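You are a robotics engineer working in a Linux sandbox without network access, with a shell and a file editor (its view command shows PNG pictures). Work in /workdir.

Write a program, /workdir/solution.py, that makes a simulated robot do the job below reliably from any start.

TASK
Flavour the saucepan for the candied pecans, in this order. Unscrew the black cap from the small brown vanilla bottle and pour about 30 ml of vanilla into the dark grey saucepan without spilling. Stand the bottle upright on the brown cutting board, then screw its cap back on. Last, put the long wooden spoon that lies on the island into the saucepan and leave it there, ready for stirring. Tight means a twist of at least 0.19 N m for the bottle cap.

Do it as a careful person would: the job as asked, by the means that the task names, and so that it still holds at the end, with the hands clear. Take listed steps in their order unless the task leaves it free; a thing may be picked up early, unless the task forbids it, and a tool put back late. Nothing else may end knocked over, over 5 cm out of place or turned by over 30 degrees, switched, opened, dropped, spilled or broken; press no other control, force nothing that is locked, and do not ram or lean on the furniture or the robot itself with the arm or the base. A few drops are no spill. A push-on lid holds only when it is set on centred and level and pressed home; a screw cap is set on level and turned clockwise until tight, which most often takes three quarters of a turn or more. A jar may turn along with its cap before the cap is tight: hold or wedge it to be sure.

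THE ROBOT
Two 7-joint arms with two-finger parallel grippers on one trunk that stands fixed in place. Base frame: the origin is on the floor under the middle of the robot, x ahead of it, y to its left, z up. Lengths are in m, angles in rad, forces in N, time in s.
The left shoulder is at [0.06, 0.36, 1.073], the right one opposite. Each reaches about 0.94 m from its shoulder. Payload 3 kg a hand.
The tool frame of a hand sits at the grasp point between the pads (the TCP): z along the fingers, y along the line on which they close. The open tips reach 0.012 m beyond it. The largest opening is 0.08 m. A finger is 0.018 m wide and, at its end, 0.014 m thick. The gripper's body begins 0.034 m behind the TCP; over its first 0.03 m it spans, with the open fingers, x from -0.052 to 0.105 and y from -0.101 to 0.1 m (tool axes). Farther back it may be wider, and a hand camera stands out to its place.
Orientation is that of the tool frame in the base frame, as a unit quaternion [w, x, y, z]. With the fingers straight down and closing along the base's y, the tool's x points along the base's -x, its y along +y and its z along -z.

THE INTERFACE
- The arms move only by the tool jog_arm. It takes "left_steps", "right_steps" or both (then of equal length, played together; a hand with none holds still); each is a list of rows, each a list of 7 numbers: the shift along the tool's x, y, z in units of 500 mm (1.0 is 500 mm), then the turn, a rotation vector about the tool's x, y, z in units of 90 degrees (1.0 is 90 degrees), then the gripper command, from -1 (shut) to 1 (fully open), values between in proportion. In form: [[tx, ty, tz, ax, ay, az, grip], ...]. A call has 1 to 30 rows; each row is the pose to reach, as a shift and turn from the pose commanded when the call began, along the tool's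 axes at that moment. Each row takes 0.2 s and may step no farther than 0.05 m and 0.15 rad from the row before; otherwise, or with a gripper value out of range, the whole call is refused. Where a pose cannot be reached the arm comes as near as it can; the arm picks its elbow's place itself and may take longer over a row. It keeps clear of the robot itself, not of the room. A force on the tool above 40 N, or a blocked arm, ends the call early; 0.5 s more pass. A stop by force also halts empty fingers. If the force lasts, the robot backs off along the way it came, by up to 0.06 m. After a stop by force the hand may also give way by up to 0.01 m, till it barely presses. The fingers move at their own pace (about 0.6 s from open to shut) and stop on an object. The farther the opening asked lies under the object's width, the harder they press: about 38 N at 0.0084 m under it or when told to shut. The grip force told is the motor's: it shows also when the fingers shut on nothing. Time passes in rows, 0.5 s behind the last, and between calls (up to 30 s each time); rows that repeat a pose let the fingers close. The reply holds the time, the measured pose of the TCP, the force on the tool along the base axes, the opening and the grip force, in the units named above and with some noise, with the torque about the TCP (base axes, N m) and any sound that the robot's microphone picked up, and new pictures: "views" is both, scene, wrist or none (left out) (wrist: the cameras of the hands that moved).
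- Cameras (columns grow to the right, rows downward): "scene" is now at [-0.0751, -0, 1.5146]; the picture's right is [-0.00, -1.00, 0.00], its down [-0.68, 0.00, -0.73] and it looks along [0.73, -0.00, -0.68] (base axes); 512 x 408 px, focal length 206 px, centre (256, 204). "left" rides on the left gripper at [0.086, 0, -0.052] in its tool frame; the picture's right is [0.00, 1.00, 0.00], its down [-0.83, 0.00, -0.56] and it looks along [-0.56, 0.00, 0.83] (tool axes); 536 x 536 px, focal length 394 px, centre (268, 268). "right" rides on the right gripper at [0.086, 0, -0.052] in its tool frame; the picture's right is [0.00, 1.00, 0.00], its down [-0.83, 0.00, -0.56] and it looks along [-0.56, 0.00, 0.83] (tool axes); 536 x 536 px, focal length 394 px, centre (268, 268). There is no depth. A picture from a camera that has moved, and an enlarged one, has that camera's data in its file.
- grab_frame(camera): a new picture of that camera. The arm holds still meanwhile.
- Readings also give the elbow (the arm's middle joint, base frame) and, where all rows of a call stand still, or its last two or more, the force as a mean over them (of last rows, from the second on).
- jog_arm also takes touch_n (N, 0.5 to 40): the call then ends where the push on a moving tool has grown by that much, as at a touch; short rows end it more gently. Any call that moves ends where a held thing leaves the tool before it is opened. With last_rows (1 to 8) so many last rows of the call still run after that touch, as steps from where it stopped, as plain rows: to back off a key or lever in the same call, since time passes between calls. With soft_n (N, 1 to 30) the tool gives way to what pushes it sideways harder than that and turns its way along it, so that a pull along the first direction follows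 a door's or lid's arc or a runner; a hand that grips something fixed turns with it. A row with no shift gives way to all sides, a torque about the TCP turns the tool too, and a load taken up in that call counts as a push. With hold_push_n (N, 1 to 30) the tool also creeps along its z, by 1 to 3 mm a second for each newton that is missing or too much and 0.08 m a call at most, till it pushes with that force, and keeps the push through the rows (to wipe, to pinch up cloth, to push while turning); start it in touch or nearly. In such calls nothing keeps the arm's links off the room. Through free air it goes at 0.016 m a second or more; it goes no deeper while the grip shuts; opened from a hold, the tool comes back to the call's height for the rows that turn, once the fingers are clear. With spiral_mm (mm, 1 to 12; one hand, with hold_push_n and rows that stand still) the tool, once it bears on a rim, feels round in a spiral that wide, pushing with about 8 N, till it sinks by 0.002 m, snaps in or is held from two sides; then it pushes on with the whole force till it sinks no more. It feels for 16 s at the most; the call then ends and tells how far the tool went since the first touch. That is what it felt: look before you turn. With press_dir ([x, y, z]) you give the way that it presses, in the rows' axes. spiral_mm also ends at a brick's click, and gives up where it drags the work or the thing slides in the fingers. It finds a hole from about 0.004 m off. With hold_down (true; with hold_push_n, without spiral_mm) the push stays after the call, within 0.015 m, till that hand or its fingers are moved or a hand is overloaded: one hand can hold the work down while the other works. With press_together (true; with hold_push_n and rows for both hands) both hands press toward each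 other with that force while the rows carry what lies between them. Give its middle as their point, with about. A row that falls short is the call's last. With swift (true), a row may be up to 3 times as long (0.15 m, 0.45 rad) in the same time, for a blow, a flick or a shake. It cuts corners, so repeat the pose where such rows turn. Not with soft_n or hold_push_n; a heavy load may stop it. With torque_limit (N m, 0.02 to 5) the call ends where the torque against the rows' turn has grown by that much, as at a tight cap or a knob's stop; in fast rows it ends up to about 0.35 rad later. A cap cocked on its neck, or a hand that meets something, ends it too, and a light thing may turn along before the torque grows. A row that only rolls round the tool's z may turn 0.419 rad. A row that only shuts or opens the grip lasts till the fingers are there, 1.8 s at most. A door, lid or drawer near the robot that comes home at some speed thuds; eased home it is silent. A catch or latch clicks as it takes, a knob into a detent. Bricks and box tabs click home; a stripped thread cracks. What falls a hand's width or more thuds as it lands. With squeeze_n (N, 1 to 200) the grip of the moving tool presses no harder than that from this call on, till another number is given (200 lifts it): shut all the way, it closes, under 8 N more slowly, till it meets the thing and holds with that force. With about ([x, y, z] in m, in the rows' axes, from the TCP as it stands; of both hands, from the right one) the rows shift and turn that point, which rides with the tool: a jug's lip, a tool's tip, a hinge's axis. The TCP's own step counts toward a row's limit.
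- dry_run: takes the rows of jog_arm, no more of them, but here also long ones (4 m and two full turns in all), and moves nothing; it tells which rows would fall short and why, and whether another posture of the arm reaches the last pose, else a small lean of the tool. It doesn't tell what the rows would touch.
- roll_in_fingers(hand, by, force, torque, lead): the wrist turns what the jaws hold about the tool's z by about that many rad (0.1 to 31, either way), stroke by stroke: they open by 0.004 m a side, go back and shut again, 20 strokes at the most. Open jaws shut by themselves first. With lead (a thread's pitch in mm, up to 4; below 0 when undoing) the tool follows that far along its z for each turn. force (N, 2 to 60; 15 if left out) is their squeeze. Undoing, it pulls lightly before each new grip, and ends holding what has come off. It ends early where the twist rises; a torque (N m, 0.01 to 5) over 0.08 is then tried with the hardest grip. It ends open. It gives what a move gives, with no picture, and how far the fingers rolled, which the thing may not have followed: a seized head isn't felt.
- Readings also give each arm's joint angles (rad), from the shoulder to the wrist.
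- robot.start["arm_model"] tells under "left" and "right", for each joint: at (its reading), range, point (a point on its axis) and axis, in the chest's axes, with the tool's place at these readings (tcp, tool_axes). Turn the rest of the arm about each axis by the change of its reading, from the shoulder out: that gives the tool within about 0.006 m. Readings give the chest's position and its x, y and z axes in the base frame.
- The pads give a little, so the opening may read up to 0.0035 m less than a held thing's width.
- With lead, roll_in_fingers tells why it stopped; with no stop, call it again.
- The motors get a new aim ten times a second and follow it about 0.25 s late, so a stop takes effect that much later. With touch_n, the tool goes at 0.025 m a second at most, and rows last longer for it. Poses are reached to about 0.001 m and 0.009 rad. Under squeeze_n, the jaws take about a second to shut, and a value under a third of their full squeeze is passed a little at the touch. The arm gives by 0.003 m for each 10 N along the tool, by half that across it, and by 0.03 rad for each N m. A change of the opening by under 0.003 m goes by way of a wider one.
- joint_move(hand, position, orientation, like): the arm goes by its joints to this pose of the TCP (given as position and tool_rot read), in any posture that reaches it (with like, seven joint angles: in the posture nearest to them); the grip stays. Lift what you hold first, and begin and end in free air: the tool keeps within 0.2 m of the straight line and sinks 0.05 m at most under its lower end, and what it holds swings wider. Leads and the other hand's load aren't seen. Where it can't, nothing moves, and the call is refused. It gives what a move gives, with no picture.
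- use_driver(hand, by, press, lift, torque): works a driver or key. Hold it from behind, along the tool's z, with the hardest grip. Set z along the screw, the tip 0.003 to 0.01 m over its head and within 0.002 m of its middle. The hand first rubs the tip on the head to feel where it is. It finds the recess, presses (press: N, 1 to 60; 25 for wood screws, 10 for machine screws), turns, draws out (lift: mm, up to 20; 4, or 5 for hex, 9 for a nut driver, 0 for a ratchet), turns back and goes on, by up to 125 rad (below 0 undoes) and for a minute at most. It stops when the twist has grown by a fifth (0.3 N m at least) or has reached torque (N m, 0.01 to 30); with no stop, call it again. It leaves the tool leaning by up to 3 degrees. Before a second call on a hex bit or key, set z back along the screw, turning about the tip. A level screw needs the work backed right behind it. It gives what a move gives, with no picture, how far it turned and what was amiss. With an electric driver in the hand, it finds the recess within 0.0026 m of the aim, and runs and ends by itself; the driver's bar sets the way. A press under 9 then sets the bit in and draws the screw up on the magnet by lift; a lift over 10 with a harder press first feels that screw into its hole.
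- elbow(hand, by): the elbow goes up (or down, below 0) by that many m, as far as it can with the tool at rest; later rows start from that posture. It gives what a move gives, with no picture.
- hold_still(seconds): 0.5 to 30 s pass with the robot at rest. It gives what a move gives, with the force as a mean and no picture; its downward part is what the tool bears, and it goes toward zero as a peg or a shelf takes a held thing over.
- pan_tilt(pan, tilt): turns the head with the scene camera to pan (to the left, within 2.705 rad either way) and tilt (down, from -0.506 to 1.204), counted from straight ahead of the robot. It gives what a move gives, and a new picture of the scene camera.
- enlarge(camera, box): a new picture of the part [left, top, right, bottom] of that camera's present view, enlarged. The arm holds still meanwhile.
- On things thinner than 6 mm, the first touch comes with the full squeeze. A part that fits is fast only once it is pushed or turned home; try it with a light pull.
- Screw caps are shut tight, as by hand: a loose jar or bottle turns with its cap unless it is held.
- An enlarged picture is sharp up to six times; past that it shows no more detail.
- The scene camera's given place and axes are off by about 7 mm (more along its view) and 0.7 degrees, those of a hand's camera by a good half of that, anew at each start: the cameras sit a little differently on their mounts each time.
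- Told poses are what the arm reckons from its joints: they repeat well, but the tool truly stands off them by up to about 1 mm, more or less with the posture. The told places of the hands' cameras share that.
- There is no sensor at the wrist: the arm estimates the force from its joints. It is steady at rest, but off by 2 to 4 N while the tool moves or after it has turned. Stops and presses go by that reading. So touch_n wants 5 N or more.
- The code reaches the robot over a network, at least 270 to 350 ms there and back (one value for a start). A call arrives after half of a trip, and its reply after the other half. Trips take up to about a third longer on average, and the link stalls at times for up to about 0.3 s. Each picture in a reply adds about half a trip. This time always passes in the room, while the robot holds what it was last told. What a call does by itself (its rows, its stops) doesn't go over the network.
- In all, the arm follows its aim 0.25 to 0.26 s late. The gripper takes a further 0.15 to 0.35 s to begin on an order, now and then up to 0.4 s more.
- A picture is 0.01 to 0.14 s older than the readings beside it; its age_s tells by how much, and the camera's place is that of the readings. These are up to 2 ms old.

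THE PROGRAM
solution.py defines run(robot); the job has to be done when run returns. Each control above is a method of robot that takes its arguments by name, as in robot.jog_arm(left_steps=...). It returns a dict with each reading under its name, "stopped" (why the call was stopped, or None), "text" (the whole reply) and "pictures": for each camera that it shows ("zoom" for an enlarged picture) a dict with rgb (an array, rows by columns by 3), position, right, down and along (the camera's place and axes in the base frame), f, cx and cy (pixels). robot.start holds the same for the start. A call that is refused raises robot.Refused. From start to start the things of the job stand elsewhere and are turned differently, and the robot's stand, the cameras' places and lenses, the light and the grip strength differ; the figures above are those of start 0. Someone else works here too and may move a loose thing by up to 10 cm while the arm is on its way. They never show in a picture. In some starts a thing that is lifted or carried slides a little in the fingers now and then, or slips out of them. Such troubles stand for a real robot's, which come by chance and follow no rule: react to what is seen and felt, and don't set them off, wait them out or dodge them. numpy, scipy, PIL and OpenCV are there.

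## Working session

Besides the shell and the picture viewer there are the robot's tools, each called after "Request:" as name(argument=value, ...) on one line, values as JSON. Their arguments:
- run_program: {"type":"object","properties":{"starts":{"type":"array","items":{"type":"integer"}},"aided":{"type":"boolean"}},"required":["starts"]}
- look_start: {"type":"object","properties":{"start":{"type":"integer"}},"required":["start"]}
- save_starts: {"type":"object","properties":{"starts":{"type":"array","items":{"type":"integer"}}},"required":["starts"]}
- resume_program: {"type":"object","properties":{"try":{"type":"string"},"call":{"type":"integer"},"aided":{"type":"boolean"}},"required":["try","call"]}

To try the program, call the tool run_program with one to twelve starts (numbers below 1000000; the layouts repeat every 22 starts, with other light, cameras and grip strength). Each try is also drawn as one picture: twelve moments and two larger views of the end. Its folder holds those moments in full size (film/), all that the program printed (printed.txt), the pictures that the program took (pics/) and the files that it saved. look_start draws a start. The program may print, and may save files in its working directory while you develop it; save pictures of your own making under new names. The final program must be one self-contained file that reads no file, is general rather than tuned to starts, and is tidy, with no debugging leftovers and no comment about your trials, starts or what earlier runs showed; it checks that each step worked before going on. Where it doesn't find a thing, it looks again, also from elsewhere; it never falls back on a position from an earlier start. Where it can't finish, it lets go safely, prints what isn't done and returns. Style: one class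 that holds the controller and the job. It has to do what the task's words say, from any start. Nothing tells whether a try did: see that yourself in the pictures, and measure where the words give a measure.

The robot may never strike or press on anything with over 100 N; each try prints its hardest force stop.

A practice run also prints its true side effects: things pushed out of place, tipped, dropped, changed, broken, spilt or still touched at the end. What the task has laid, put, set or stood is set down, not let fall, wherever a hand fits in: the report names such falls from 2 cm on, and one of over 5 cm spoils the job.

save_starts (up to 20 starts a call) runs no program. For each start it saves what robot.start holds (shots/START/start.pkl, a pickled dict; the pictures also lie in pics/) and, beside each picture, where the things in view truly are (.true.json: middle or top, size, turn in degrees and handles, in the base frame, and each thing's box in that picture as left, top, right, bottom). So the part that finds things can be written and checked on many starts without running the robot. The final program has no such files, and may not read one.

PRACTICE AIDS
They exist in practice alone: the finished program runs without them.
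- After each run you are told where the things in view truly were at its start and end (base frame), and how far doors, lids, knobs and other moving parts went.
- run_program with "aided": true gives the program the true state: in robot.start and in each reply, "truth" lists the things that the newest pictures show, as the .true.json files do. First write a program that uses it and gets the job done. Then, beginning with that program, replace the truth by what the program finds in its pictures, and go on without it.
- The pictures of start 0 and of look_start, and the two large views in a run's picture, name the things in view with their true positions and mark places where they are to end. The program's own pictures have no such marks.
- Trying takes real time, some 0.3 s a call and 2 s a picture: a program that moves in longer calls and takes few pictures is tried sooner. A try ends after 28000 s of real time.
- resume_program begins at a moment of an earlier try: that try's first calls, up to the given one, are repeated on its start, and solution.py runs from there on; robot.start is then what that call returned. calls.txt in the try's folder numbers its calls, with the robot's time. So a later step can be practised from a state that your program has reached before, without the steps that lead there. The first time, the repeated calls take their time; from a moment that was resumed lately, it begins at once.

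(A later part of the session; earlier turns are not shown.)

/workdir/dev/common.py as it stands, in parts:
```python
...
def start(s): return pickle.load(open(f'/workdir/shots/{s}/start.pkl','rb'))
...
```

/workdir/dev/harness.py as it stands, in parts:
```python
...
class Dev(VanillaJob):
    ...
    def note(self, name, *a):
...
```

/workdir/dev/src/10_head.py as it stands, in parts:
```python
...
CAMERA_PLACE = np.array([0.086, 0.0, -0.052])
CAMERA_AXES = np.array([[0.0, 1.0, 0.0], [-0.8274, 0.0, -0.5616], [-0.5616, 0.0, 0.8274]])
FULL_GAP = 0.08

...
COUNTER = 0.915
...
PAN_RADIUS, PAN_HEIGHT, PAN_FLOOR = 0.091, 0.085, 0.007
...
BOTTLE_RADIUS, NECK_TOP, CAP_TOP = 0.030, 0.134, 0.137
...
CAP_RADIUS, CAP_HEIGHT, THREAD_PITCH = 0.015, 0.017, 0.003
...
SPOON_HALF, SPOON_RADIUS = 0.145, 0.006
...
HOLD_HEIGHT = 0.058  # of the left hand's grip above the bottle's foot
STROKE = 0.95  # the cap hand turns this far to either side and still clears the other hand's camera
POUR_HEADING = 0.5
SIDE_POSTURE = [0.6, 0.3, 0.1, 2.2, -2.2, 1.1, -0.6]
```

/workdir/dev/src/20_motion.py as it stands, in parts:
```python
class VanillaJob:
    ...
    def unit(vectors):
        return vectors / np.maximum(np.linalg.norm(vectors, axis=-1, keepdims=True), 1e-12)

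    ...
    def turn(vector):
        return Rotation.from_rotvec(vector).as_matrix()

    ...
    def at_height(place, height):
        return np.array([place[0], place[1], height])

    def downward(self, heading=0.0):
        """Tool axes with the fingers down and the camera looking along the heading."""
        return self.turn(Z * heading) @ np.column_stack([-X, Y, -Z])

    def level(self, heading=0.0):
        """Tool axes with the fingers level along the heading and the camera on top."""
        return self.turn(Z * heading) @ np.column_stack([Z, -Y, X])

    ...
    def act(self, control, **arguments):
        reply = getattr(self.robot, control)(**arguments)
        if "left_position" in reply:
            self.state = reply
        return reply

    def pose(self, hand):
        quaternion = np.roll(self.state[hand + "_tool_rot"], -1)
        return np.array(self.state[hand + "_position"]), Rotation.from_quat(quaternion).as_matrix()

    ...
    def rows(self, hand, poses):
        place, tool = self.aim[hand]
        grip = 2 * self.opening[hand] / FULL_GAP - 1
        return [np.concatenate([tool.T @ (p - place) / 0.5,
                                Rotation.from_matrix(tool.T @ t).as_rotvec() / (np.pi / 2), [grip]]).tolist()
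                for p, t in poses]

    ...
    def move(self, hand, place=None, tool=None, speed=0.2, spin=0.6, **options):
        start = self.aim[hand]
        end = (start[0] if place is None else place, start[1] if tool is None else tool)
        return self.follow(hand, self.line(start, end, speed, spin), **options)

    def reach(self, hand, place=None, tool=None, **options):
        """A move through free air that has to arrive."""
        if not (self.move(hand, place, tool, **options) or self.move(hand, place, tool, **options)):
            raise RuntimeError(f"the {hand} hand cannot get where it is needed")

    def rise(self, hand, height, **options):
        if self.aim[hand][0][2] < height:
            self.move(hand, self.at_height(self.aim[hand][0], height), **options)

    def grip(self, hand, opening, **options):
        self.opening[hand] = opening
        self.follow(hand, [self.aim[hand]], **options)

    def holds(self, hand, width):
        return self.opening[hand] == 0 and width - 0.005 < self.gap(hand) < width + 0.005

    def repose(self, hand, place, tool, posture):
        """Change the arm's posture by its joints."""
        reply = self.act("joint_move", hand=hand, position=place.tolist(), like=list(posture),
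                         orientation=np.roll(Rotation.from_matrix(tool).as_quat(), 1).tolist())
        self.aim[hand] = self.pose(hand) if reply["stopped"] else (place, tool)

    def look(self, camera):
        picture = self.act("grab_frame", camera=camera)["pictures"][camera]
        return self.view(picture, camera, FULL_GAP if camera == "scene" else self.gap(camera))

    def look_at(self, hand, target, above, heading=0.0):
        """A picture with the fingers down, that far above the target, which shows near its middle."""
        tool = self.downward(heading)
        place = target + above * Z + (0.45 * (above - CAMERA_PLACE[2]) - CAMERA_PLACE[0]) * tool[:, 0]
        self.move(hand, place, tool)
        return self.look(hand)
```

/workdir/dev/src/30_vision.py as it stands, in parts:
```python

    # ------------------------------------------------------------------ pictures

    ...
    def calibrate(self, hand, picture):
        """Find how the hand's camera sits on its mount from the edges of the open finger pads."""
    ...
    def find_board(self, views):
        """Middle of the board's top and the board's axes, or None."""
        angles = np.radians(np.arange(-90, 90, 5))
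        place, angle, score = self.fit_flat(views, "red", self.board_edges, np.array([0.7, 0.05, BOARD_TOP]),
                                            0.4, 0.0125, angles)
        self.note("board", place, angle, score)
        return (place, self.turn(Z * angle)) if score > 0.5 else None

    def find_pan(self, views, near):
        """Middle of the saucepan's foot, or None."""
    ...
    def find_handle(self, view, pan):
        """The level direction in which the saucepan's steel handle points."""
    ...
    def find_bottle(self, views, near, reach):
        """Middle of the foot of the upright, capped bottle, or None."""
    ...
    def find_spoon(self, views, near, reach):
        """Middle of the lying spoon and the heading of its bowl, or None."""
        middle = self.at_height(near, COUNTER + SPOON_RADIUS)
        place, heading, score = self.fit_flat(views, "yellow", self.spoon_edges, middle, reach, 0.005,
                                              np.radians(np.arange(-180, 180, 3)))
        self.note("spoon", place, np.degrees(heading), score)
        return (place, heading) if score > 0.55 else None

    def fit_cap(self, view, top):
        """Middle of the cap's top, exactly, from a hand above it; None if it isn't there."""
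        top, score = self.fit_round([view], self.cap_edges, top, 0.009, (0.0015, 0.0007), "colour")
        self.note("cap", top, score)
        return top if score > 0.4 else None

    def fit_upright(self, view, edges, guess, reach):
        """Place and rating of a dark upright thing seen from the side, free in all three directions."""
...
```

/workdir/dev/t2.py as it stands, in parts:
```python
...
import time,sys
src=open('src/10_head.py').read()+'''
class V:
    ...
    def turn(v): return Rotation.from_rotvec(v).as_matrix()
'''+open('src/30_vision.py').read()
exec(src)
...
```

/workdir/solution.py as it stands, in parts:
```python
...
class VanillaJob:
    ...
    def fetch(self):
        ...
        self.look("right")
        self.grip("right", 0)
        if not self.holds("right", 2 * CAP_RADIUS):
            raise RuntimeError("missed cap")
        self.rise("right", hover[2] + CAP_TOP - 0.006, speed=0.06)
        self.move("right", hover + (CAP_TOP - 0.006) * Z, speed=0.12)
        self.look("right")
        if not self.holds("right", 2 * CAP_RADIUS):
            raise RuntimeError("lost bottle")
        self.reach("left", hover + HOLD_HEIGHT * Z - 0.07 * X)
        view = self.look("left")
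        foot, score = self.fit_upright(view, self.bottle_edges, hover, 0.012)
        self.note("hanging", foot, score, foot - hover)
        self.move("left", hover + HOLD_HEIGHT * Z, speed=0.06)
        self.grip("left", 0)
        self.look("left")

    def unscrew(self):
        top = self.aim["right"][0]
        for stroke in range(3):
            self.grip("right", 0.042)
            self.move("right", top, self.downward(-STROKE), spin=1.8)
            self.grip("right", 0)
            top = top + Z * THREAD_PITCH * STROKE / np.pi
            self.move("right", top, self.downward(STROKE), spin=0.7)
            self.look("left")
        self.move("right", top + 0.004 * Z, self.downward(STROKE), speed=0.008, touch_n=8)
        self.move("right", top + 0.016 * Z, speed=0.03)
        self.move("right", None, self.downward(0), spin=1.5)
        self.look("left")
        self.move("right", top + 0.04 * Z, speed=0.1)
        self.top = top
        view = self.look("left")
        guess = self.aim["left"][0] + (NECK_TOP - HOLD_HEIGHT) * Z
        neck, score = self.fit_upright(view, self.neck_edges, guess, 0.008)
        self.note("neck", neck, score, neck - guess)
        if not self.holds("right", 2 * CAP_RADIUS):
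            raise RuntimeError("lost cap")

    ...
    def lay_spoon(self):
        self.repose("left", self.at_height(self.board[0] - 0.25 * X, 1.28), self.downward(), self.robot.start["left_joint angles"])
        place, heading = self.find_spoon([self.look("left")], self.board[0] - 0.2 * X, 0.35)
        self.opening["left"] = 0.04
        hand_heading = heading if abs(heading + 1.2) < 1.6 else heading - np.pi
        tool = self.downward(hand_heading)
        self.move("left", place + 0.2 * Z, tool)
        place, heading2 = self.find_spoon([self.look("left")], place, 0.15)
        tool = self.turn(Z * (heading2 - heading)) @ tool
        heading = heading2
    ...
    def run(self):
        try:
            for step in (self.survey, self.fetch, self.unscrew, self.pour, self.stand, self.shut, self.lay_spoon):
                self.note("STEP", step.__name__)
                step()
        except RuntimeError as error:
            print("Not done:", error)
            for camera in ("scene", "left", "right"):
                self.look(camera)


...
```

```bash
cd /workdir/dev; grep -n "" /workdir/runs/014_start2/printed.txt | sed -n '/STEP shut/,/STEP lay/p' | cut -c1-520 | grep -v "grab_frame"
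```

```text
102:   # STEP shut 
103:[59] t=115.2 w=178(+7.8) jog_arm {'right_steps': 15} p=[0.6646, 0.0288, 1.1142] gap=0.03 F=[0.4, 0.4, -0.3] Tz=-0.01 q=[0.412, 0.576, 0.241, 1.15, -0.131, 1.429, -0.319]
104:[60] t=117.0 w=182(+3.4) jog_arm {'right_steps': 5} p=[0.6655, 0.0277, 1.0704] gap=0.03 F=[1.9, -1.0, 0.3] Tz=0.0 q=[0.401, 0.574, 0.237, 1.265, -0.133, 1.316, -0.314]
106:      true: bottle [0.666, 0.029, 0.988] y124 t0 | saucepan [0.748, 0.139, 0.988] y-80 t0 | spoon [0.55, 0.18, 0.921] y90 t0 | cap [0.665, 0.029, 1.069] y86 t0
108:      true: bottle [0.666, 0.029, 0.988] y124 t0 | saucepan [0.748, 0.139, 0.988] y-80 t0 | spoon [0.55, 0.18, 0.921] y90 t0 | cap [0.665, 0.029, 1.069] y86 t0
109:[63] t=121.9 w=191(+5.9) jog_arm {'right_steps': 14, 'touch_n': 6} p=[0.6656, 0.0283, 1.0551] gap=0.03 F=[-0.7, 0.2, 3.6] Tz=-0.09 q=[0.4, 0.583, 0.237, 1.293, -0.133, 1.283, -0.314]
110:[64] t=129.7 w=206(+15.3) roll_in_fingers {'hand': 'right', 'by': 1.9, 'force': 38, 'torque': 0.35, 'lead': 3} p=[0.6648, 0.0293, 1.0517] gap=0.0459 F=[-4.8, -2.5, -2.8] Tz=0.28 q=[0.606, 0.578, -0.047, 1.292, 0.021, 1.281, 1.51] fingers rolled: 1.902 strokes: 2
112:      true: bottle [0.665, 0.029, 0.988] y124 t0 | saucepan [0.748, 0.139, 0.988] y-80 t0 | spoon [0.55, 0.18, 0.921] y90 t0 | cap [0.665, 0.029, 1.052] y-22 t0
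113:[66] t=134.3 w=215(+7.9) jog_arm {'right_steps': 16} p=[0.6665, 0.0291, 1.0513] gap=0.0459 F=[0.4, -1.1, -2.2] Tz=-0.01 q=[0.398, 0.588, 0.241, 1.293, -0.138, 1.278, -0.307]
114:[67] t=142.1 w=239(+23.3) roll_in_fingers {'hand': 'right', 'by': 1.9, 'force': 38, 'torque': 0.35, 'lead': 3} p=[0.6662, 0.0291, 1.0507] gap=0.0448 F=[-2.5, 0.5, -4.8] Tz=0.29 q=[0.602, 0.571, -0.044, 1.307, 0.023, 1.258, 1.511] fingers rolled: 1.902 strokes: 2
116:      true: bottle [0.663, 0.027, 0.99] y125 t4 | saucepan [0.748, 0.139, 0.988] y-80 t0 | spoon [0.55, 0.18, 0.921] y90 t0 | cap [0.659, 0.026, 1.052] y-131 t4
117:[69] t=146.7 w=251(+10.5) jog_arm {'right_steps': 16} p=[0.6653, 0.0278, 1.0514] gap=0.0455 F=[0.1, -1.7, -1.5] Tz=-0.08 q=[0.393, 0.583, 0.246, 1.3, -0.134, 1.276, -0.311]
118:[70] t=162.3 w=287(+36.3) roll_in_fingers {'hand': 'right', 'by': 1.9, 'force': 38, 'torque': 0.35, 'lead': 3} p=[0.6652, 0.0279, 1.0503] gap=0.0459 F=[-1.7, -2.0, -1.4] Tz=0.18 q=[0.428, 0.578, 0.195, 1.306, -0.106, 1.271, 0.01] fingers rolled: 0.733 strokes: 2 stopped: the twist at the wrist rose to the torque asked for
120:      true: bottle [0.665, 0.029, 0.988] y125 t0 | saucepan [0.748, 0.139, 0.988] y-80 t0 | spoon [0.55, 0.18, 0.921] y90 t0 | cap [0.665, 0.029, 1.05] y178 t0
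121:[72] t=164.8 w=291(+2.8) jog_arm {'right_steps': 5} p=[0.6655, 0.028, 1.1494] gap=0.0448 F=[-1.9, -0.1, -0.7] Tz=0.03 q=[0.447, 0.595, 0.197, 1.025, -0.105, 1.532, 0.002]
122:[73] t=166.2 w=293(+2.1) jog_arm {'left_steps': 1} p=[0.6652, 0.0289, 0.9794] gap=0.0795 F=[0.4, -2.0, -1.0] Tz=0.08 q=[0.546, 0.433, 0.099, 2.098, -2.419, 1.112, -0.422]
124:      true: bottle [0.666, 0.029, 0.988] y125 t0 | saucepan [0.748, 0.139, 0.988] y-80 t0 | spoon [0.55, 0.18, 0.921] y90 t0 | cap [0.666, 0.029, 1.05] y178 t0
125:[75] t=169.1 w=296(+1.8) jog_arm {'left_steps': 7} p=[0.5953, 0.029, 0.9891] gap=0.0795 F=[0.5, -0.1, -1.8] Tz=-0.12 q=[0.599, 0.291, 0.14, 2.297, -2.34, 1.192, -0.415]
127:      true: bottle [0.666, 0.029, 0.988] y125 t0 | saucepan [0.748, 0.139, 0.988] y-80 t0 | spoon [0.55, 0.18, 0.921] y90 t0 | cap [0.666, 0.029, 1.05] y178 t0
128:[77] t=173.3 w=300(+3.2) jog_arm {'right_steps': 14} p=[0.4509, -0.3506, 1.3007] gap=0.0448 F=[-2.9, -1.8, -2.5] Tz=0.16 q=[0.108, -0.476, -0.059, 1.958, -0.03, 1.665, 0.049]
129:[78] t=175.7 w=303(+2.1) jog_arm {'left_steps': 8} p=[0.5666, 0.0285, 1.2005] gap=0.0795 F=[0.5, 0.5, -2.6] Tz=-0.27 q=[0.574, -0.154, 0.148, 2.288, -2.105, 0.871, -0.796]
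130:   # STEP lay_spoon 
```

```bash
cd /workdir/dev; cp src/40_job.py old_40_job.py.txt
python3 - <<'E'
import re
p='src/20_motion.py'; s=open(p).read()
i=s.index("    def look_at(")
s=s[:i]+'''    def look_at(self, hand, target, above, heading=0.0, lean=0.0):
        """A picture of the target from that far above it; lean tips the fingers forward from straight down."""
        tool = self.downward(heading) @ self.turn(-lean * Y)
        place = target - tool @ (CAMERA_PLACE + (above - CAMERA_PLACE[2]) * (Z - 0.45 * X))
        self.rise(hand, min(place[2], CLEAR_HEIGHT))
        self.move(hand, place, tool)
        return self.look(hand)
'''
s=s.replace('''    def repose(self''','''    def in_reach(self, hand, poses):
        return "every row is in reach" in self.act("dry_run", **{hand + "_steps": self.rows(hand, poses)})["text"]

    def repose(self''')
s=s.replace('''    def grip(self, hand''','''    def lower(self, hand, height):
        """Sink slowly until the hand or its load touches, at most to that height; tells whether it touched."""
        return not self.move(hand, self.at_height(self.aim[hand][0], height), speed=0.012, touch_n=6)

    def grip(self, hand''')
s=s.replace("if self.aim[hand][0][2] < height:","if self.aim[hand][0][2] < height - 0.001:")
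open(p,'w').write(s)
p='src/10_head.py'; s=open(p).read()
s=s.replace('''POUR_HEADING = 0.5
''','''CAP_GRIP = CAP_TOP - 0.006  # height of the right hand's grip above the bottle's foot
CLEAR_HEIGHT = COUNTER + 0.25  # a hand passes over everything here
POUR_HEADING = 0.5
POUR_STEP = np.radians(0.5)
POUR_TILT = np.radians(4.2)  # beyond the first drops; this much lets 30 ml out
TRIES = 4
''')
open(p,'w').write(s)
p='src/30_vision.py'; s=open(p).read()
s=s.replace("return (place, heading) if score > 0.55 else None","return (place, self.turn(Z * heading) @ X) if score > 0.55 else None").replace("Middle of the lying spoon and the heading of its bowl, or None.","Middle of the lying spoon and the direction of its bowl, or None.")
s+='''
    def drips(self, before, after):
        """Whether drops show below the mouth of the tipped bottle that weren't in the picture before."""
        old, new = (view["colour"][:330, 385:, 2] for view in (before, after))
        darkening = cv2.erode(old, np.ones((13, 13), np.uint8)) - new - np.median(old - new)
        self.note("drips", np.count_nonzero(darkening > 0.4), np.degrees(np.arccos(after["tool"][1][2, 0])))
        return np.count_nonzero(darkening > 0.4) > 40
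'''
open(p,'w').write(s)
E
cat > src/40_job.py <<'E'

    # ------------------------------------------------------------------ looking round

    def seek(self, name, hand, near, finder):
        """What the finder sees about the place, looking again from other sides until it sees it."""
        for above, heading, lean in ((0.38, 0.0, 0.0), (0.45, 0.6, 0.2), (0.45, -0.6, 0.2), (0.5, 0.0, -0.2)):
            found = finder([self.look_at(hand, self.at_height(near, COUNTER), above, heading, lean)])
            if found is not None:
                return found
        raise RuntimeError(f"the {name} is nowhere to be seen")

    def survey(self):
        pictures = self.robot.start["pictures"]
        for hand in ("left", "right"):
            self.calibrate(hand, pictures[hand])
        self.note("mount", self.mount)
        views = [self.view(picture, camera) for camera, picture in pictures.items()]
        self.board = self.find_board(views)
        self.bottle = self.find_bottle(views, self.board[0] - 0.2 * Y - 0.1 * X, 0.4)
        view = self.look_at("left", self.board[0] - 0.03 * X, 0.40)
        self.board = self.find_board([view])
        self.pan = self.find_pan([view], self.board[0])
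        self.handle = self.find_handle(view, self.pan)
        self.spot = self.board[0] + self.board[1] @ [-0.10, -0.13, 0]

    def watch_pan(self):
        """Look at the saucepan with the right hand from the side; tells whether it has been moved."""
        view = self.look_at("right", self.pan + 0.06 * Z, 0.42, 1.0, 0.45)
        seen = self.find_pan([view], self.pan)
        if seen is None or np.linalg.norm(seen - self.pan) < 0.008:
            return False
        self.pan = seen
        return True

    # ------------------------------------------------------------------ opening the bottle

    def hover_over_bottle(self):
        """Bring the open right hand just over the cap; tells whether the bottle is seen under it."""
        self.opening["right"] = 0.06
        view = self.look_at("right", self.bottle + CAP_TOP * Z, 0.10)
        for attempt in range(TRIES + 1):
            foot = self.find_bottle([view], self.bottle, 0.15)
            top = None if foot is None else self.fit_cap(view, foot + CAP_TOP * Z)
            if top is None:
                return False
            self.bottle = top - CAP_TOP * Z
            if attempt and np.linalg.norm((top - self.aim["right"][0])[:2]) < 0.004:
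                return True
            self.reach("right", top + 0.035 * Z, self.downward())
            view = self.look("right")
        return False

    def pick_bottle(self):
        if not self.hover_over_bottle():
            return False
        if not self.move("right", self.bottle + CAP_GRIP * Z, speed=0.06):
            return False
        self.grip("right", 0)
        return self.holds("right", 2 * CAP_RADIUS)

    def carry_bottle(self):
        """Take the bottle low over the counter to its spot; tells whether it came along."""
        hover = self.spot + (CAP_GRIP + 0.015) * Z
        self.rise("right", hover[2], speed=0.06)
        if self.holds("right", 2 * CAP_RADIUS):
            self.move("right", hover, speed=0.12)
        self.look("right")
        if self.holds("right", 2 * CAP_RADIUS):
            self.lower("right", self.spot[2] + CAP_GRIP - 0.001)
        return self.holds("right", 2 * CAP_RADIUS)

    def fetch_bottle(self):
        grasp = self.spot + HOLD_HEIGHT * Z
        waiting = grasp - 0.12 * X + 0.15 * Y
        self.repose("left", self.at_height(waiting, CLEAR_HEIGHT), self.level(), SIDE_POSTURE)
        self.reach("left", waiting + 0.03 * Z, self.level())
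        for _ in range(TRIES):
            if self.pick_bottle() and self.carry_bottle():
                break
            self.grip("right", 0.06)
            self.bottle = self.seek("bottle", "right", (self.bottle + self.aim["right"][0]) / 2,
                                    lambda views: self.find_bottle(views, self.bottle, 0.4))
        else:
            raise RuntimeError("the bottle does not stay in the hand")
        self.reach("left", grasp - 0.07 * X + 0.02 * Z)
        foot, score = self.fit_upright(self.look("left"), self.bottle_edges, self.spot, 0.012)
        self.note("hanging", foot, score, foot - self.spot)
        self.reach("left", grasp, speed=0.06)
        self.grip("left", 0)

    def neck(self):
        """Where the left camera sees the top of the open neck, in that hand's tool frame; None if it doesn't."""
        view = self.look("left")
        place, tool = view["tool"]
        top, score = self.fit_upright(view, self.neck_edges, place + (NECK_TOP - HOLD_HEIGHT) * Z, 0.008)
        self.note("neck", top, score, tool.T @ (top - place))
        return tool.T @ (top - place) if score > 0.7 else None

    def unscrew(self):
        top = self.spot + CAP_GRIP * Z
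        for stroke in range(3):
            self.grip("right", 0.042)
            self.move("right", top, self.downward(-STROKE), spin=1.8)
            self.grip("right", 0)
            top = top + Z * THREAD_PITCH * STROKE / np.pi
            self.move("right", top, self.downward(STROKE), spin=0.7)
        self.look("left")
        self.move("right", top + 0.016 * Z, self.downward(STROKE), speed=0.016, touch_n=8)
        self.look("left")
        self.look("right")
        self.move("right", top + 0.04 * Z, speed=0.1)
        self.top = top
        self.neck()
        if not self.holds("right", 2 * CAP_RADIUS):
            raise RuntimeError("lost cap")

    # ------------------------------------------------------------------ pouring

    def pour(self):
        self.watch_pan()
        height = self.pan[2] + PAN_HEIGHT + 0.12
        self.rise("left", height - 0.02, speed=0.1)
        self.neck()
        tool = self.level(POUR_HEADING)
        for _ in range(TRIES):
            self.reach("left", self.at_height(self.pan - 0.09 * tool[:, 1], height), tool, speed=0.12)
            if not self.watch_pan():
                break
        if not self.holds("left", 2 * BOTTLE_RADIUS):
            raise RuntimeError("lost bottle")
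        self.tip(tool)

    def tip(self, upright):
        self.reach("left", tool=upright @ self.turn(Z * 1.1), spin=0.4)
        self.look("left")
        self.reach("left", tool=upright, spin=0.4)

    def stand(self):
        self.reach("left", self.at_height(self.spot, self.aim["left"][0][2] - 0.02), self.level(), speed=0.12)
        self.move("left", self.spot + (HOLD_HEIGHT + 0.02) * Z, speed=0.1)
        self.neck()
        self.lower("left", self.spot[2] + HOLD_HEIGHT - 0.002)
        self.grip("left", FULL_GAP)
        self.neck()
        self.move("left", self.spot + HOLD_HEIGHT * Z)
        self.grip("left", 0)
        self.neck()

    def shut(self):
        if not self.holds("right", 2 * CAP_RADIUS):
            raise RuntimeError("lost cap")
        top = self.top
        self.reach("right", top + 0.06 * Z, self.downward(STROKE))
        self.move("right", top + 0.016 * Z, speed=0.08)
        self.look("left")
        self.look("right")
        self.lower("right", top[2] - 0.002)
        for stroke in range(5):
            reply = self.act("roll_in_fingers", hand="right", by=2 * STROKE, force=38, torque=0.35, lead=3)
            self.aim["right"] = self.pose("right")
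            self.opening["right"] = 0.045
            if abs(reply["fingers rolled"]) < 2 * STROKE - 0.1:
                break
            self.move("right", self.at_height(top, self.aim["right"][0][2]), self.downward(STROKE), spin=0.7)
        self.rise("right", CLEAR_HEIGHT)
        self.grip("left", FULL_GAP)
        self.look("left")
        self.move("left", self.aim["left"][0] - 0.07 * X + 0.02 * Z, speed=0.08)
        self.look("left")
        self.watch_pan()
        self.move("left", self.at_height(self.aim["left"][0] - 0.03 * X, 1.2))

    # ------------------------------------------------------------------ the spoon

    def palm_room(self, place, way):
        """Gap between a hand that grips the lying spoon there and the saucepan or the bottle."""
        gaps = []
        for middle, radius in ((self.pan, PAN_RADIUS), (self.spot, BOTTLE_RADIUS)):
            offsets = np.abs([(middle - place) @ way, (middle - place) @ np.cross(Z, way)])
            gaps.append(np.linalg.norm(np.maximum(offsets - PALM_HALF, 0)) - radius)
        return min(gaps)

    def spoon_grasp(self, middle, way):
        """How far from its middle toward the bowl the spoon is best gripped, and the hand's axes."""
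        offset = max(np.arange(-0.125, 0.051, 0.005),
                     key=lambda s: min(self.palm_room(middle + s * way, way), 0.012) - 0.01 * abs(s + 0.015))
        return offset, self.downward(np.arctan2(way[1], way[0]))

    def pick_spoon(self):
        """Lift the spoon by its handle; where it is held, or None if that failed."""
        near = self.board[0] - 0.2 * X
        spoon = self.seek("spoon", "left", near, lambda views: self.find_spoon(views, near, 0.35))
        self.opening["left"] = 0.04
        for above in (0.2, 0.09, 0.09, 0.09):
            offset, tool = self.spoon_grasp(*spoon)
            self.reach("left", spoon[0] + offset * spoon[1] + above * Z, tool)
            spoon = self.find_spoon([self.look("left")], spoon[0], 0.15)
            if spoon is None:
                return None
            offset, tool = self.spoon_grasp(*spoon)
            grasp = spoon[0] + offset * spoon[1]
            if above < 0.1 and np.linalg.norm((grasp - self.aim["left"][0])[:2]) < 0.012:
                break
        else:
            return None
        self.note("offset", offset, self.palm_room(grasp, spoon[1]))
        self.move("left", grasp + 0.05 * Z, tool, speed=0.08)
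        self.move("left", grasp + 0.018 * Z, speed=0.08)
        self.look("left")
        self.lower("left", grasp[2] + 0.003)
        self.note("touch", self.pose("left")[0])
        self.move("left", self.pose("left")[0] + 0.001 * Z)
        self.grip("left", 0)
        self.rise("left", grasp[2] + 0.05, speed=0.08)
        self.look("left")
        self.rise("left", CLEAR_HEIGHT - 0.05)
        return offset if self.holds("left", 2 * SPOON_RADIUS) else None

    def spoon_rest(self, heading, offset):
        """The hand's pose when the spoon's tip is on the saucepan's floor and its handle just over the rim."""
        length = SPOON_HALF - offset
        tool = self.downward(heading) @ self.turn(Y * max(0.5, np.arcsin(0.055 / length)))
        tip = self.pan + self.turn(Z * heading) @ [0.07, 0, PAN_FLOOR + 0.004]
        return tip + length * tool[:, 0] - 0.007 * tool[:, 2], tool

    def place_spoon(self, offset):
        held = np.arctan2(*-self.aim["left"][1][1::-1, 0])
        self.watch_pan()
        to_bottle = self.unit(self.spot - self.pan)
        for heading in sorted(np.radians(np.arange(-150, 151, 10)), key=lambda angle: abs(angle - held)):
            out = self.turn(Z * heading) @ -X
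            place, tool = self.spoon_rest(heading, offset)
            if (out @ self.handle < 0.25 and out @ to_bottle < 0.6
                    and self.in_reach("left", [(place + 0.11 * Z, tool), (place, tool)])):
                break
        else:
            raise RuntimeError("the saucepan is out of reach")
        self.note("heading", np.degrees(heading))
        self.reach("left", place + 0.12 * Z, tool)
        self.watch_pan()
        self.look("left")
        self.move("left", place + 0.015 * Z, speed=0.08)
        self.lower("left", place[2] - 0.004)
        self.note("rest", self.pose("left")[0] - place)
        self.look("left")
        self.grip("left", 0.035)
        self.move("left", self.aim["left"][0] - 0.06 * tool[:, 2], speed=0.1)
        self.look_at("left", self.pan + 0.05 * Z, 0.3, heading)
        self.look("right")

    def add_spoon(self):
        self.repose("left", self.at_height(self.board[0] - 0.25 * X, 1.28), self.downward(),
                    self.robot.start["left_joint angles"])
        for _ in range(TRIES):
            offset = self.pick_spoon()
            if offset is not None:
                return self.place_spoon(offset)
        raise RuntimeError("the spoon does not stay in the hand")

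    def run(self):
        try:
            for step in (self.survey, self.fetch_bottle, self.unscrew, self.pour, self.stand, self.shut, self.add_spoon):
                self.note("STEP", step.__name__)
                step()
        except (RuntimeError, self.robot.Refused) as error:
            print("Not done:", error)
            for camera in ("scene", "left", "right"):
                self.look(camera)
E
sed -i 's/^FULL_GAP = 0.08/FULL_GAP = 0.08\nPALM_HALF = np.array([0.025, 0.103])/' src/10_head.py
./build
```

```text
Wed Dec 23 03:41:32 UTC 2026
```

Request:
run_program(starts=[2,21], aided=true)

```text
start 2: the program ran to its end; ended at 310 s after 163 calls; force stops 0; side effects: none; picture: runs/015_start2/film.png
truly, at the start (base frame, m): vanilla bottle middle [0.637, -0.217, 0.982], turned 120.0 degrees; saucepan middle [0.748, 0.139, 0.988], turned -80.0 degrees; cutting board top [0.772, 0.156, 0.921], turned 90.0 degrees; wooden spoon middle [0.55, 0.18, 0.921], turned 90.0 degrees; bottle cap middle [0.637, -0.217, 1.044], turned 120.0 degrees; bag of pecans middle [0.61, -0.365, 0.97]
truly, at the end (base frame, m): vanilla bottle middle [0.664, 0.028, 0.988], turned 121.0 degrees; saucepan middle [0.748, 0.139, 0.988], turned -80.0 degrees; cutting board top [0.772, 0.156, 0.921], turned 90.0 degrees; wooden spoon middle [0.68, 0.22, 0.994], turned 10.0 degrees; bottle cap middle [0.664, 0.028, 1.05], turned 177.0 degrees; cutting board middle [0.772, 0.156, 0.918], turned 89.0 degrees; teaspoon middle [0.895, 0.135, 0.956], turned -77.0 degrees; patterned bowl middle [0.896, 0.089, 0.946], turned 100.0 degrees
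truly, parts that move: island top drawer slides from 0 (shut) to 390 (open) mm: 0 at the start, 0 to 0 on the way, 0 at the end
.2, -1.1, -3.2] Tz=-0.25 q=[0.045, 0.323, 0.195, 1.351, 0.15, 1.934, 0.45]
[152] t=294.5 w=417(+1.1) jog_arm {'right_steps': 1} p=[0.5684, -0.0206, 1.3037] gap=0.0455 F=[-0.1, 0.1, 0.8] Tz=-0.11 q=[0.237, -0.072, 0.288, 1.689, 0.239, 1.122, -0.531]
[153] t=294.5 w=418(+1.1) grab_frame {'camera': 'right'}
      true: bottle [0.664, 0.028, 0.988] y121 t0 | saucepan [0.748, 0.139, 0.988] y-80 t0 | spoon [0.678, 0.221, 1.118] y10 t29 | cap [0.664, 0.028, 1.05] y177 t0
   # pan [0.7337 0.2241 0.921 ] [0.241  0.3458 0.5446 0.7715] 0.7741 ERR [ 1.1 -2. ]
[154] t=294.5 w=419(+1.4) grab_frame {'camera': 'left'}
      true: bottle [0.664, 0.028, 0.988] y121 t0 | saucepan [0.748, 0.139, 0.988] y-80 t0 | spoon [0.678, 0.221, 1.118] y10 t29 | cap [0.664, 0.028, 1.05] y177 t0
[155] t=298.2 w=422(+2.9) jog_arm {'left_steps': 9} p=[0.5932, 0.2057, 1.0685] gap=0.0107 F=[1.3, 1.3, -3.5] Tz=-0.17 q=[0.051, 0.325, 0.188, 1.611, 0.134, 1.669, 0.4]
[156] t=301.1 w=425(+2.8) jog_arm {'left_steps': 10, 'touch_n': 6} p=[0.5938, 0.2059, 1.0498] gap=0.0107 F=[0.5, -1.3, 3.0] Tz=-0.13 q=[0.052, 0.335, 0.187, 1.644, 0.131, 1.623, 0.394]
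   # rest [-0.0002  0.0011 -0.0034] 
[157] t=301.1 w=426(+1.2) grab_frame {'camera': 'left'}
      true: bottle [0.664, 0.028, 0.988] y121 t0 | saucepan [0.748, 0.139, 0.988] y-80 t0 | spoon [0.679, 0.221, 0.995] y10 t28 | cap [0.664, 0.028, 1.05] y177 t0
[158] t=303.2 w=428(+1.7) jog_arm {'left_steps': 1} p=[0.5928, 0.2057, 1.0487] gap=0.0348 F=[1.8, -1.3, 0.0] Tz=-0.06 q=[0.051, 0.339, 0.187, 1.641, 0.134, 1.63, 0.394]
[159] t=305.3 w=429(+1.4) jog_arm {'left_steps': 6} p=[0.6213, 0.2105, 1.102] gap=0.0348 F=[-3.0, -0.4, -0.4] Tz=-0.04 q=[0.051, 0.414, 0.182, 1.393, 0.122, 1.803, 0.408]
[160] t=307.0 w=431(+1.5) jog_arm {'left_steps': 4} p=[0.6207, 0.2109, 1.165] gap=0.0348 F=[-2.0, -1.4, -0.4] Tz=-0.15 q=[0.054, 0.426, 0.183, 1.216, 0.129, 1.967, 0.436]
[161] t=309.3 w=432(+1.8) jog_arm {'left_steps': 7} p=[0.657, 0.2174, 1.2705] gap=0.0348 F=[-1.7, -1.0, -1.0] Tz=-0.09 q=[0.093, 0.222, 0.169, 1.269, -0.033, 1.651, 0.429]
[162] t=309.3 w=433(+1.0) grab_frame {'camera': 'left'}
      true: bottle [0.664, 0.028, 0.988] y121 t0 | saucepan [0.748, 0.139, 0.988] y-80 t0 | spoon [0.68, 0.22, 0.994] y10 t29 | cap [0.664, 0.028, 1.05] y177 t0
[163] t=309.3 w=435(+1.1) grab_frame {'camera': 'right'}
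      true: bottle [0.664, 0.028, 0.988] y121 t0 | saucepan [0.748, 0.139, 0.988] y-80 t0 | spoon [0.68, 0.22, 0.994] y10 t29 | cap [0.664, 0.028, 1.05] y177 t0

start 21: the program ran to its end; ended at 257 s after 124 calls; force stops 0; side effects: none; picture: runs/015_start21/film.png
truly, at the start (base frame, m): vanilla bottle middle [0.62, -0.271, 0.982], turned -128.0 degrees; saucepan middle [0.648, 0.189, 0.988], turned -80.0 degrees; cutting board top [0.672, 0.206, 0.921], turned 90.0 degrees; wooden spoon middle [0.455, 0.182, 0.921], turned -82.0 degrees; bottle cap middle [0.62, -0.271, 1.044], turned -128.0 degrees; bag of pecans middle [0.51, -0.315, 0.97]
truly, at the end (base frame, m): vanilla bottle middle [0.568, 0.075, 0.988], turned -128.0 degrees; saucepan middle [0.648, 0.189, 0.988], turned -80.0 degrees; cutting board top [0.672, 0.206, 0.921], turned 90.0 degrees; wooden spoon middle [0.621, 0.332, 0.996], turned -80.0 degrees; bottle cap middle [0.568, 0.075, 1.05], turned 178.0 degrees; cutting board middle [0.672, 0.206, 0.918], turned 89.0 degrees; tasting spoon middle [0.907, 0.359, 0.971], turned 101.0 degrees; tasting spoon middle [0.914, 0.348, 0.972], turned -112.0 degrees; tasting spoon middle [0.91, 0.362, 0.971], turned 52.0 degrees; teaspoon middle [0.795, 0.185, 0.956], turned -77.0 degrees; tasting spoon middle [0.916, 0.352, 0.971], turned -63.0 degrees; tasting spoon middle [0.916, 0.36, 0.972], turned -6.0 degrees; patterned bowl middle [0.796, 0.139, 0.946], turned 100.0 degrees; green mug middle [0.912, 0.34, 0.958], turned -84.0 degrees
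truly, parts that move: island top drawer slides from 0 (shut) to 390 (open) mm: 0 at the start, 0 to 0 on the way, 0 at the end
1 q=[0.227, 0.131, 0.002, 1.785, -0.459, 1.45, -1.056]
[113] t=240.9 w=384(+1.0) jog_arm {'right_steps': 1} p=[0.4726, 0.026, 1.3043] gap=0.0451 F=[-0.4, 1.8, -2.4] Tz=-0.15 q=[0.36, -0.239, 0.311, 1.864, 0.237, 1.087, -0.393]
[114] t=240.9 w=385(+1.1) grab_frame {'camera': 'right'}
      true: bottle [0.568, 0.075, 0.988] y-128 t0 | saucepan [0.648, 0.189, 0.988] y-80 t0 | spoon [0.621, 0.333, 1.119] y-80 t30 | cap [0.568, 0.075, 1.05] y178 t0
   # pan [0.6358 0.2784 0.921 ] [0.2795 0.28   0.4784 0.6068] 0.5908 ERR [3.1 2.3]
[115] t=240.9 w=386(+1.1) grab_frame {'camera': 'left'}
      true: bottle [0.568, 0.075, 0.988] y-128 t0 | saucepan [0.648, 0.189, 0.988] y-80 t0 | spoon [0.621, 0.333, 1.119] y-80 t30 | cap [0.568, 0.075, 1.05] y178 t0
[116] t=244.7 w=389(+2.8) jog_arm {'left_steps': 9} p=[0.6239, 0.3171, 1.0155] gap=0.0104 F=[-0.9, -0.3, 0.4] Tz=-0.07 q=[0.215, 0.216, -0.002, 1.937, -0.487, 1.232, -0.958]
[117] t=247.5 w=392(+3.1) jog_arm {'left_steps': 10, 'touch_n': 6} p=[0.6245, 0.3171, 0.9981] gap=0.0104 F=[0.2, 0.1, 1.9] Tz=-0.08 q=[0.213, 0.236, -0.003, 1.957, -0.492, 1.192, -0.942]
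   # rest [-0.0007  0.0011 -0.0024] 
[118] t=247.5 w=394(+1.7) grab_frame {'camera': 'left'}
      true: bottle [0.568, 0.075, 0.988] y-128 t0 | saucepan [0.648, 0.189, 0.988] y-80 t0 | spoon [0.621, 0.332, 0.996] y-80 t29 | cap [0.568, 0.075, 1.05] y178 t0
[119] t=249.5 w=395(+1.7) jog_arm {'left_steps': 1} p=[0.6242, 0.3166, 0.9969] gap=0.0355 F=[0.6, 0.1, -1.1] Tz=-0.05 q=[0.216, 0.239, -0.003, 1.955, -0.501, 1.196, -0.935]
[120] t=251.5 w=397(+2.0) jog_arm {'left_steps': 6} p=[0.6292, 0.2876, 1.0498] gap=0.0355 F=[0.1, 0.3, -1.1] Tz=0.06 q=[0.246, 0.216, 0.023, 1.847, -0.469, 1.337, -0.953]
[121] t=253.3 w=399(+1.4) jog_arm {'left_steps': 5} p=[0.6287, 0.2882, 1.1653] gap=0.0355 F=[1.2, 1.4, 1.2] Tz=0.01 q=[0.253, 0.159, 0.033, 1.634, -0.452, 1.583, -1.059]
[122] t=255.6 w=400(+1.4) jog_arm {'left_steps': 7} p=[0.6174, 0.3482, 1.2714] gap=0.0355 F=[0.1, -1.1, -1.0] Tz=-0.08 q=[0.091, 0.014, -0.07, 1.536, 0.002, 1.59, -1.374]
[123] t=255.6 w=401(+1.0) grab_frame {'camera': 'left'}
      true: bottle [0.568, 0.075, 0.988] y-128 t0 | saucepan [0.648, 0.189, 0.988] y-80 t0 | spoon [0.621, 0.332, 0.996] y-80 t29 | cap [0.568, 0.075, 1.05] y178 t0
[124] t=255.6 w=402(+1.0) grab_frame {'camera': 'right'}
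      true: bottle [0.568, 0.075, 0.988] y-128 t0 | saucepan [0.648, 0.189, 0.988] y-80 t0 | spoon [0.621, 0.332, 0.996] y-80 t29 | cap [0.568, 0.075, 1.05] y178 t0
```

```bash
ls /workdir/runs
```

```text
003_start0
004_start14
005_start14
006_start14
007_start14
008_start14
009_start14
010_start14
011_start14
012_start14
014_start2
015_start2
015_start21
```

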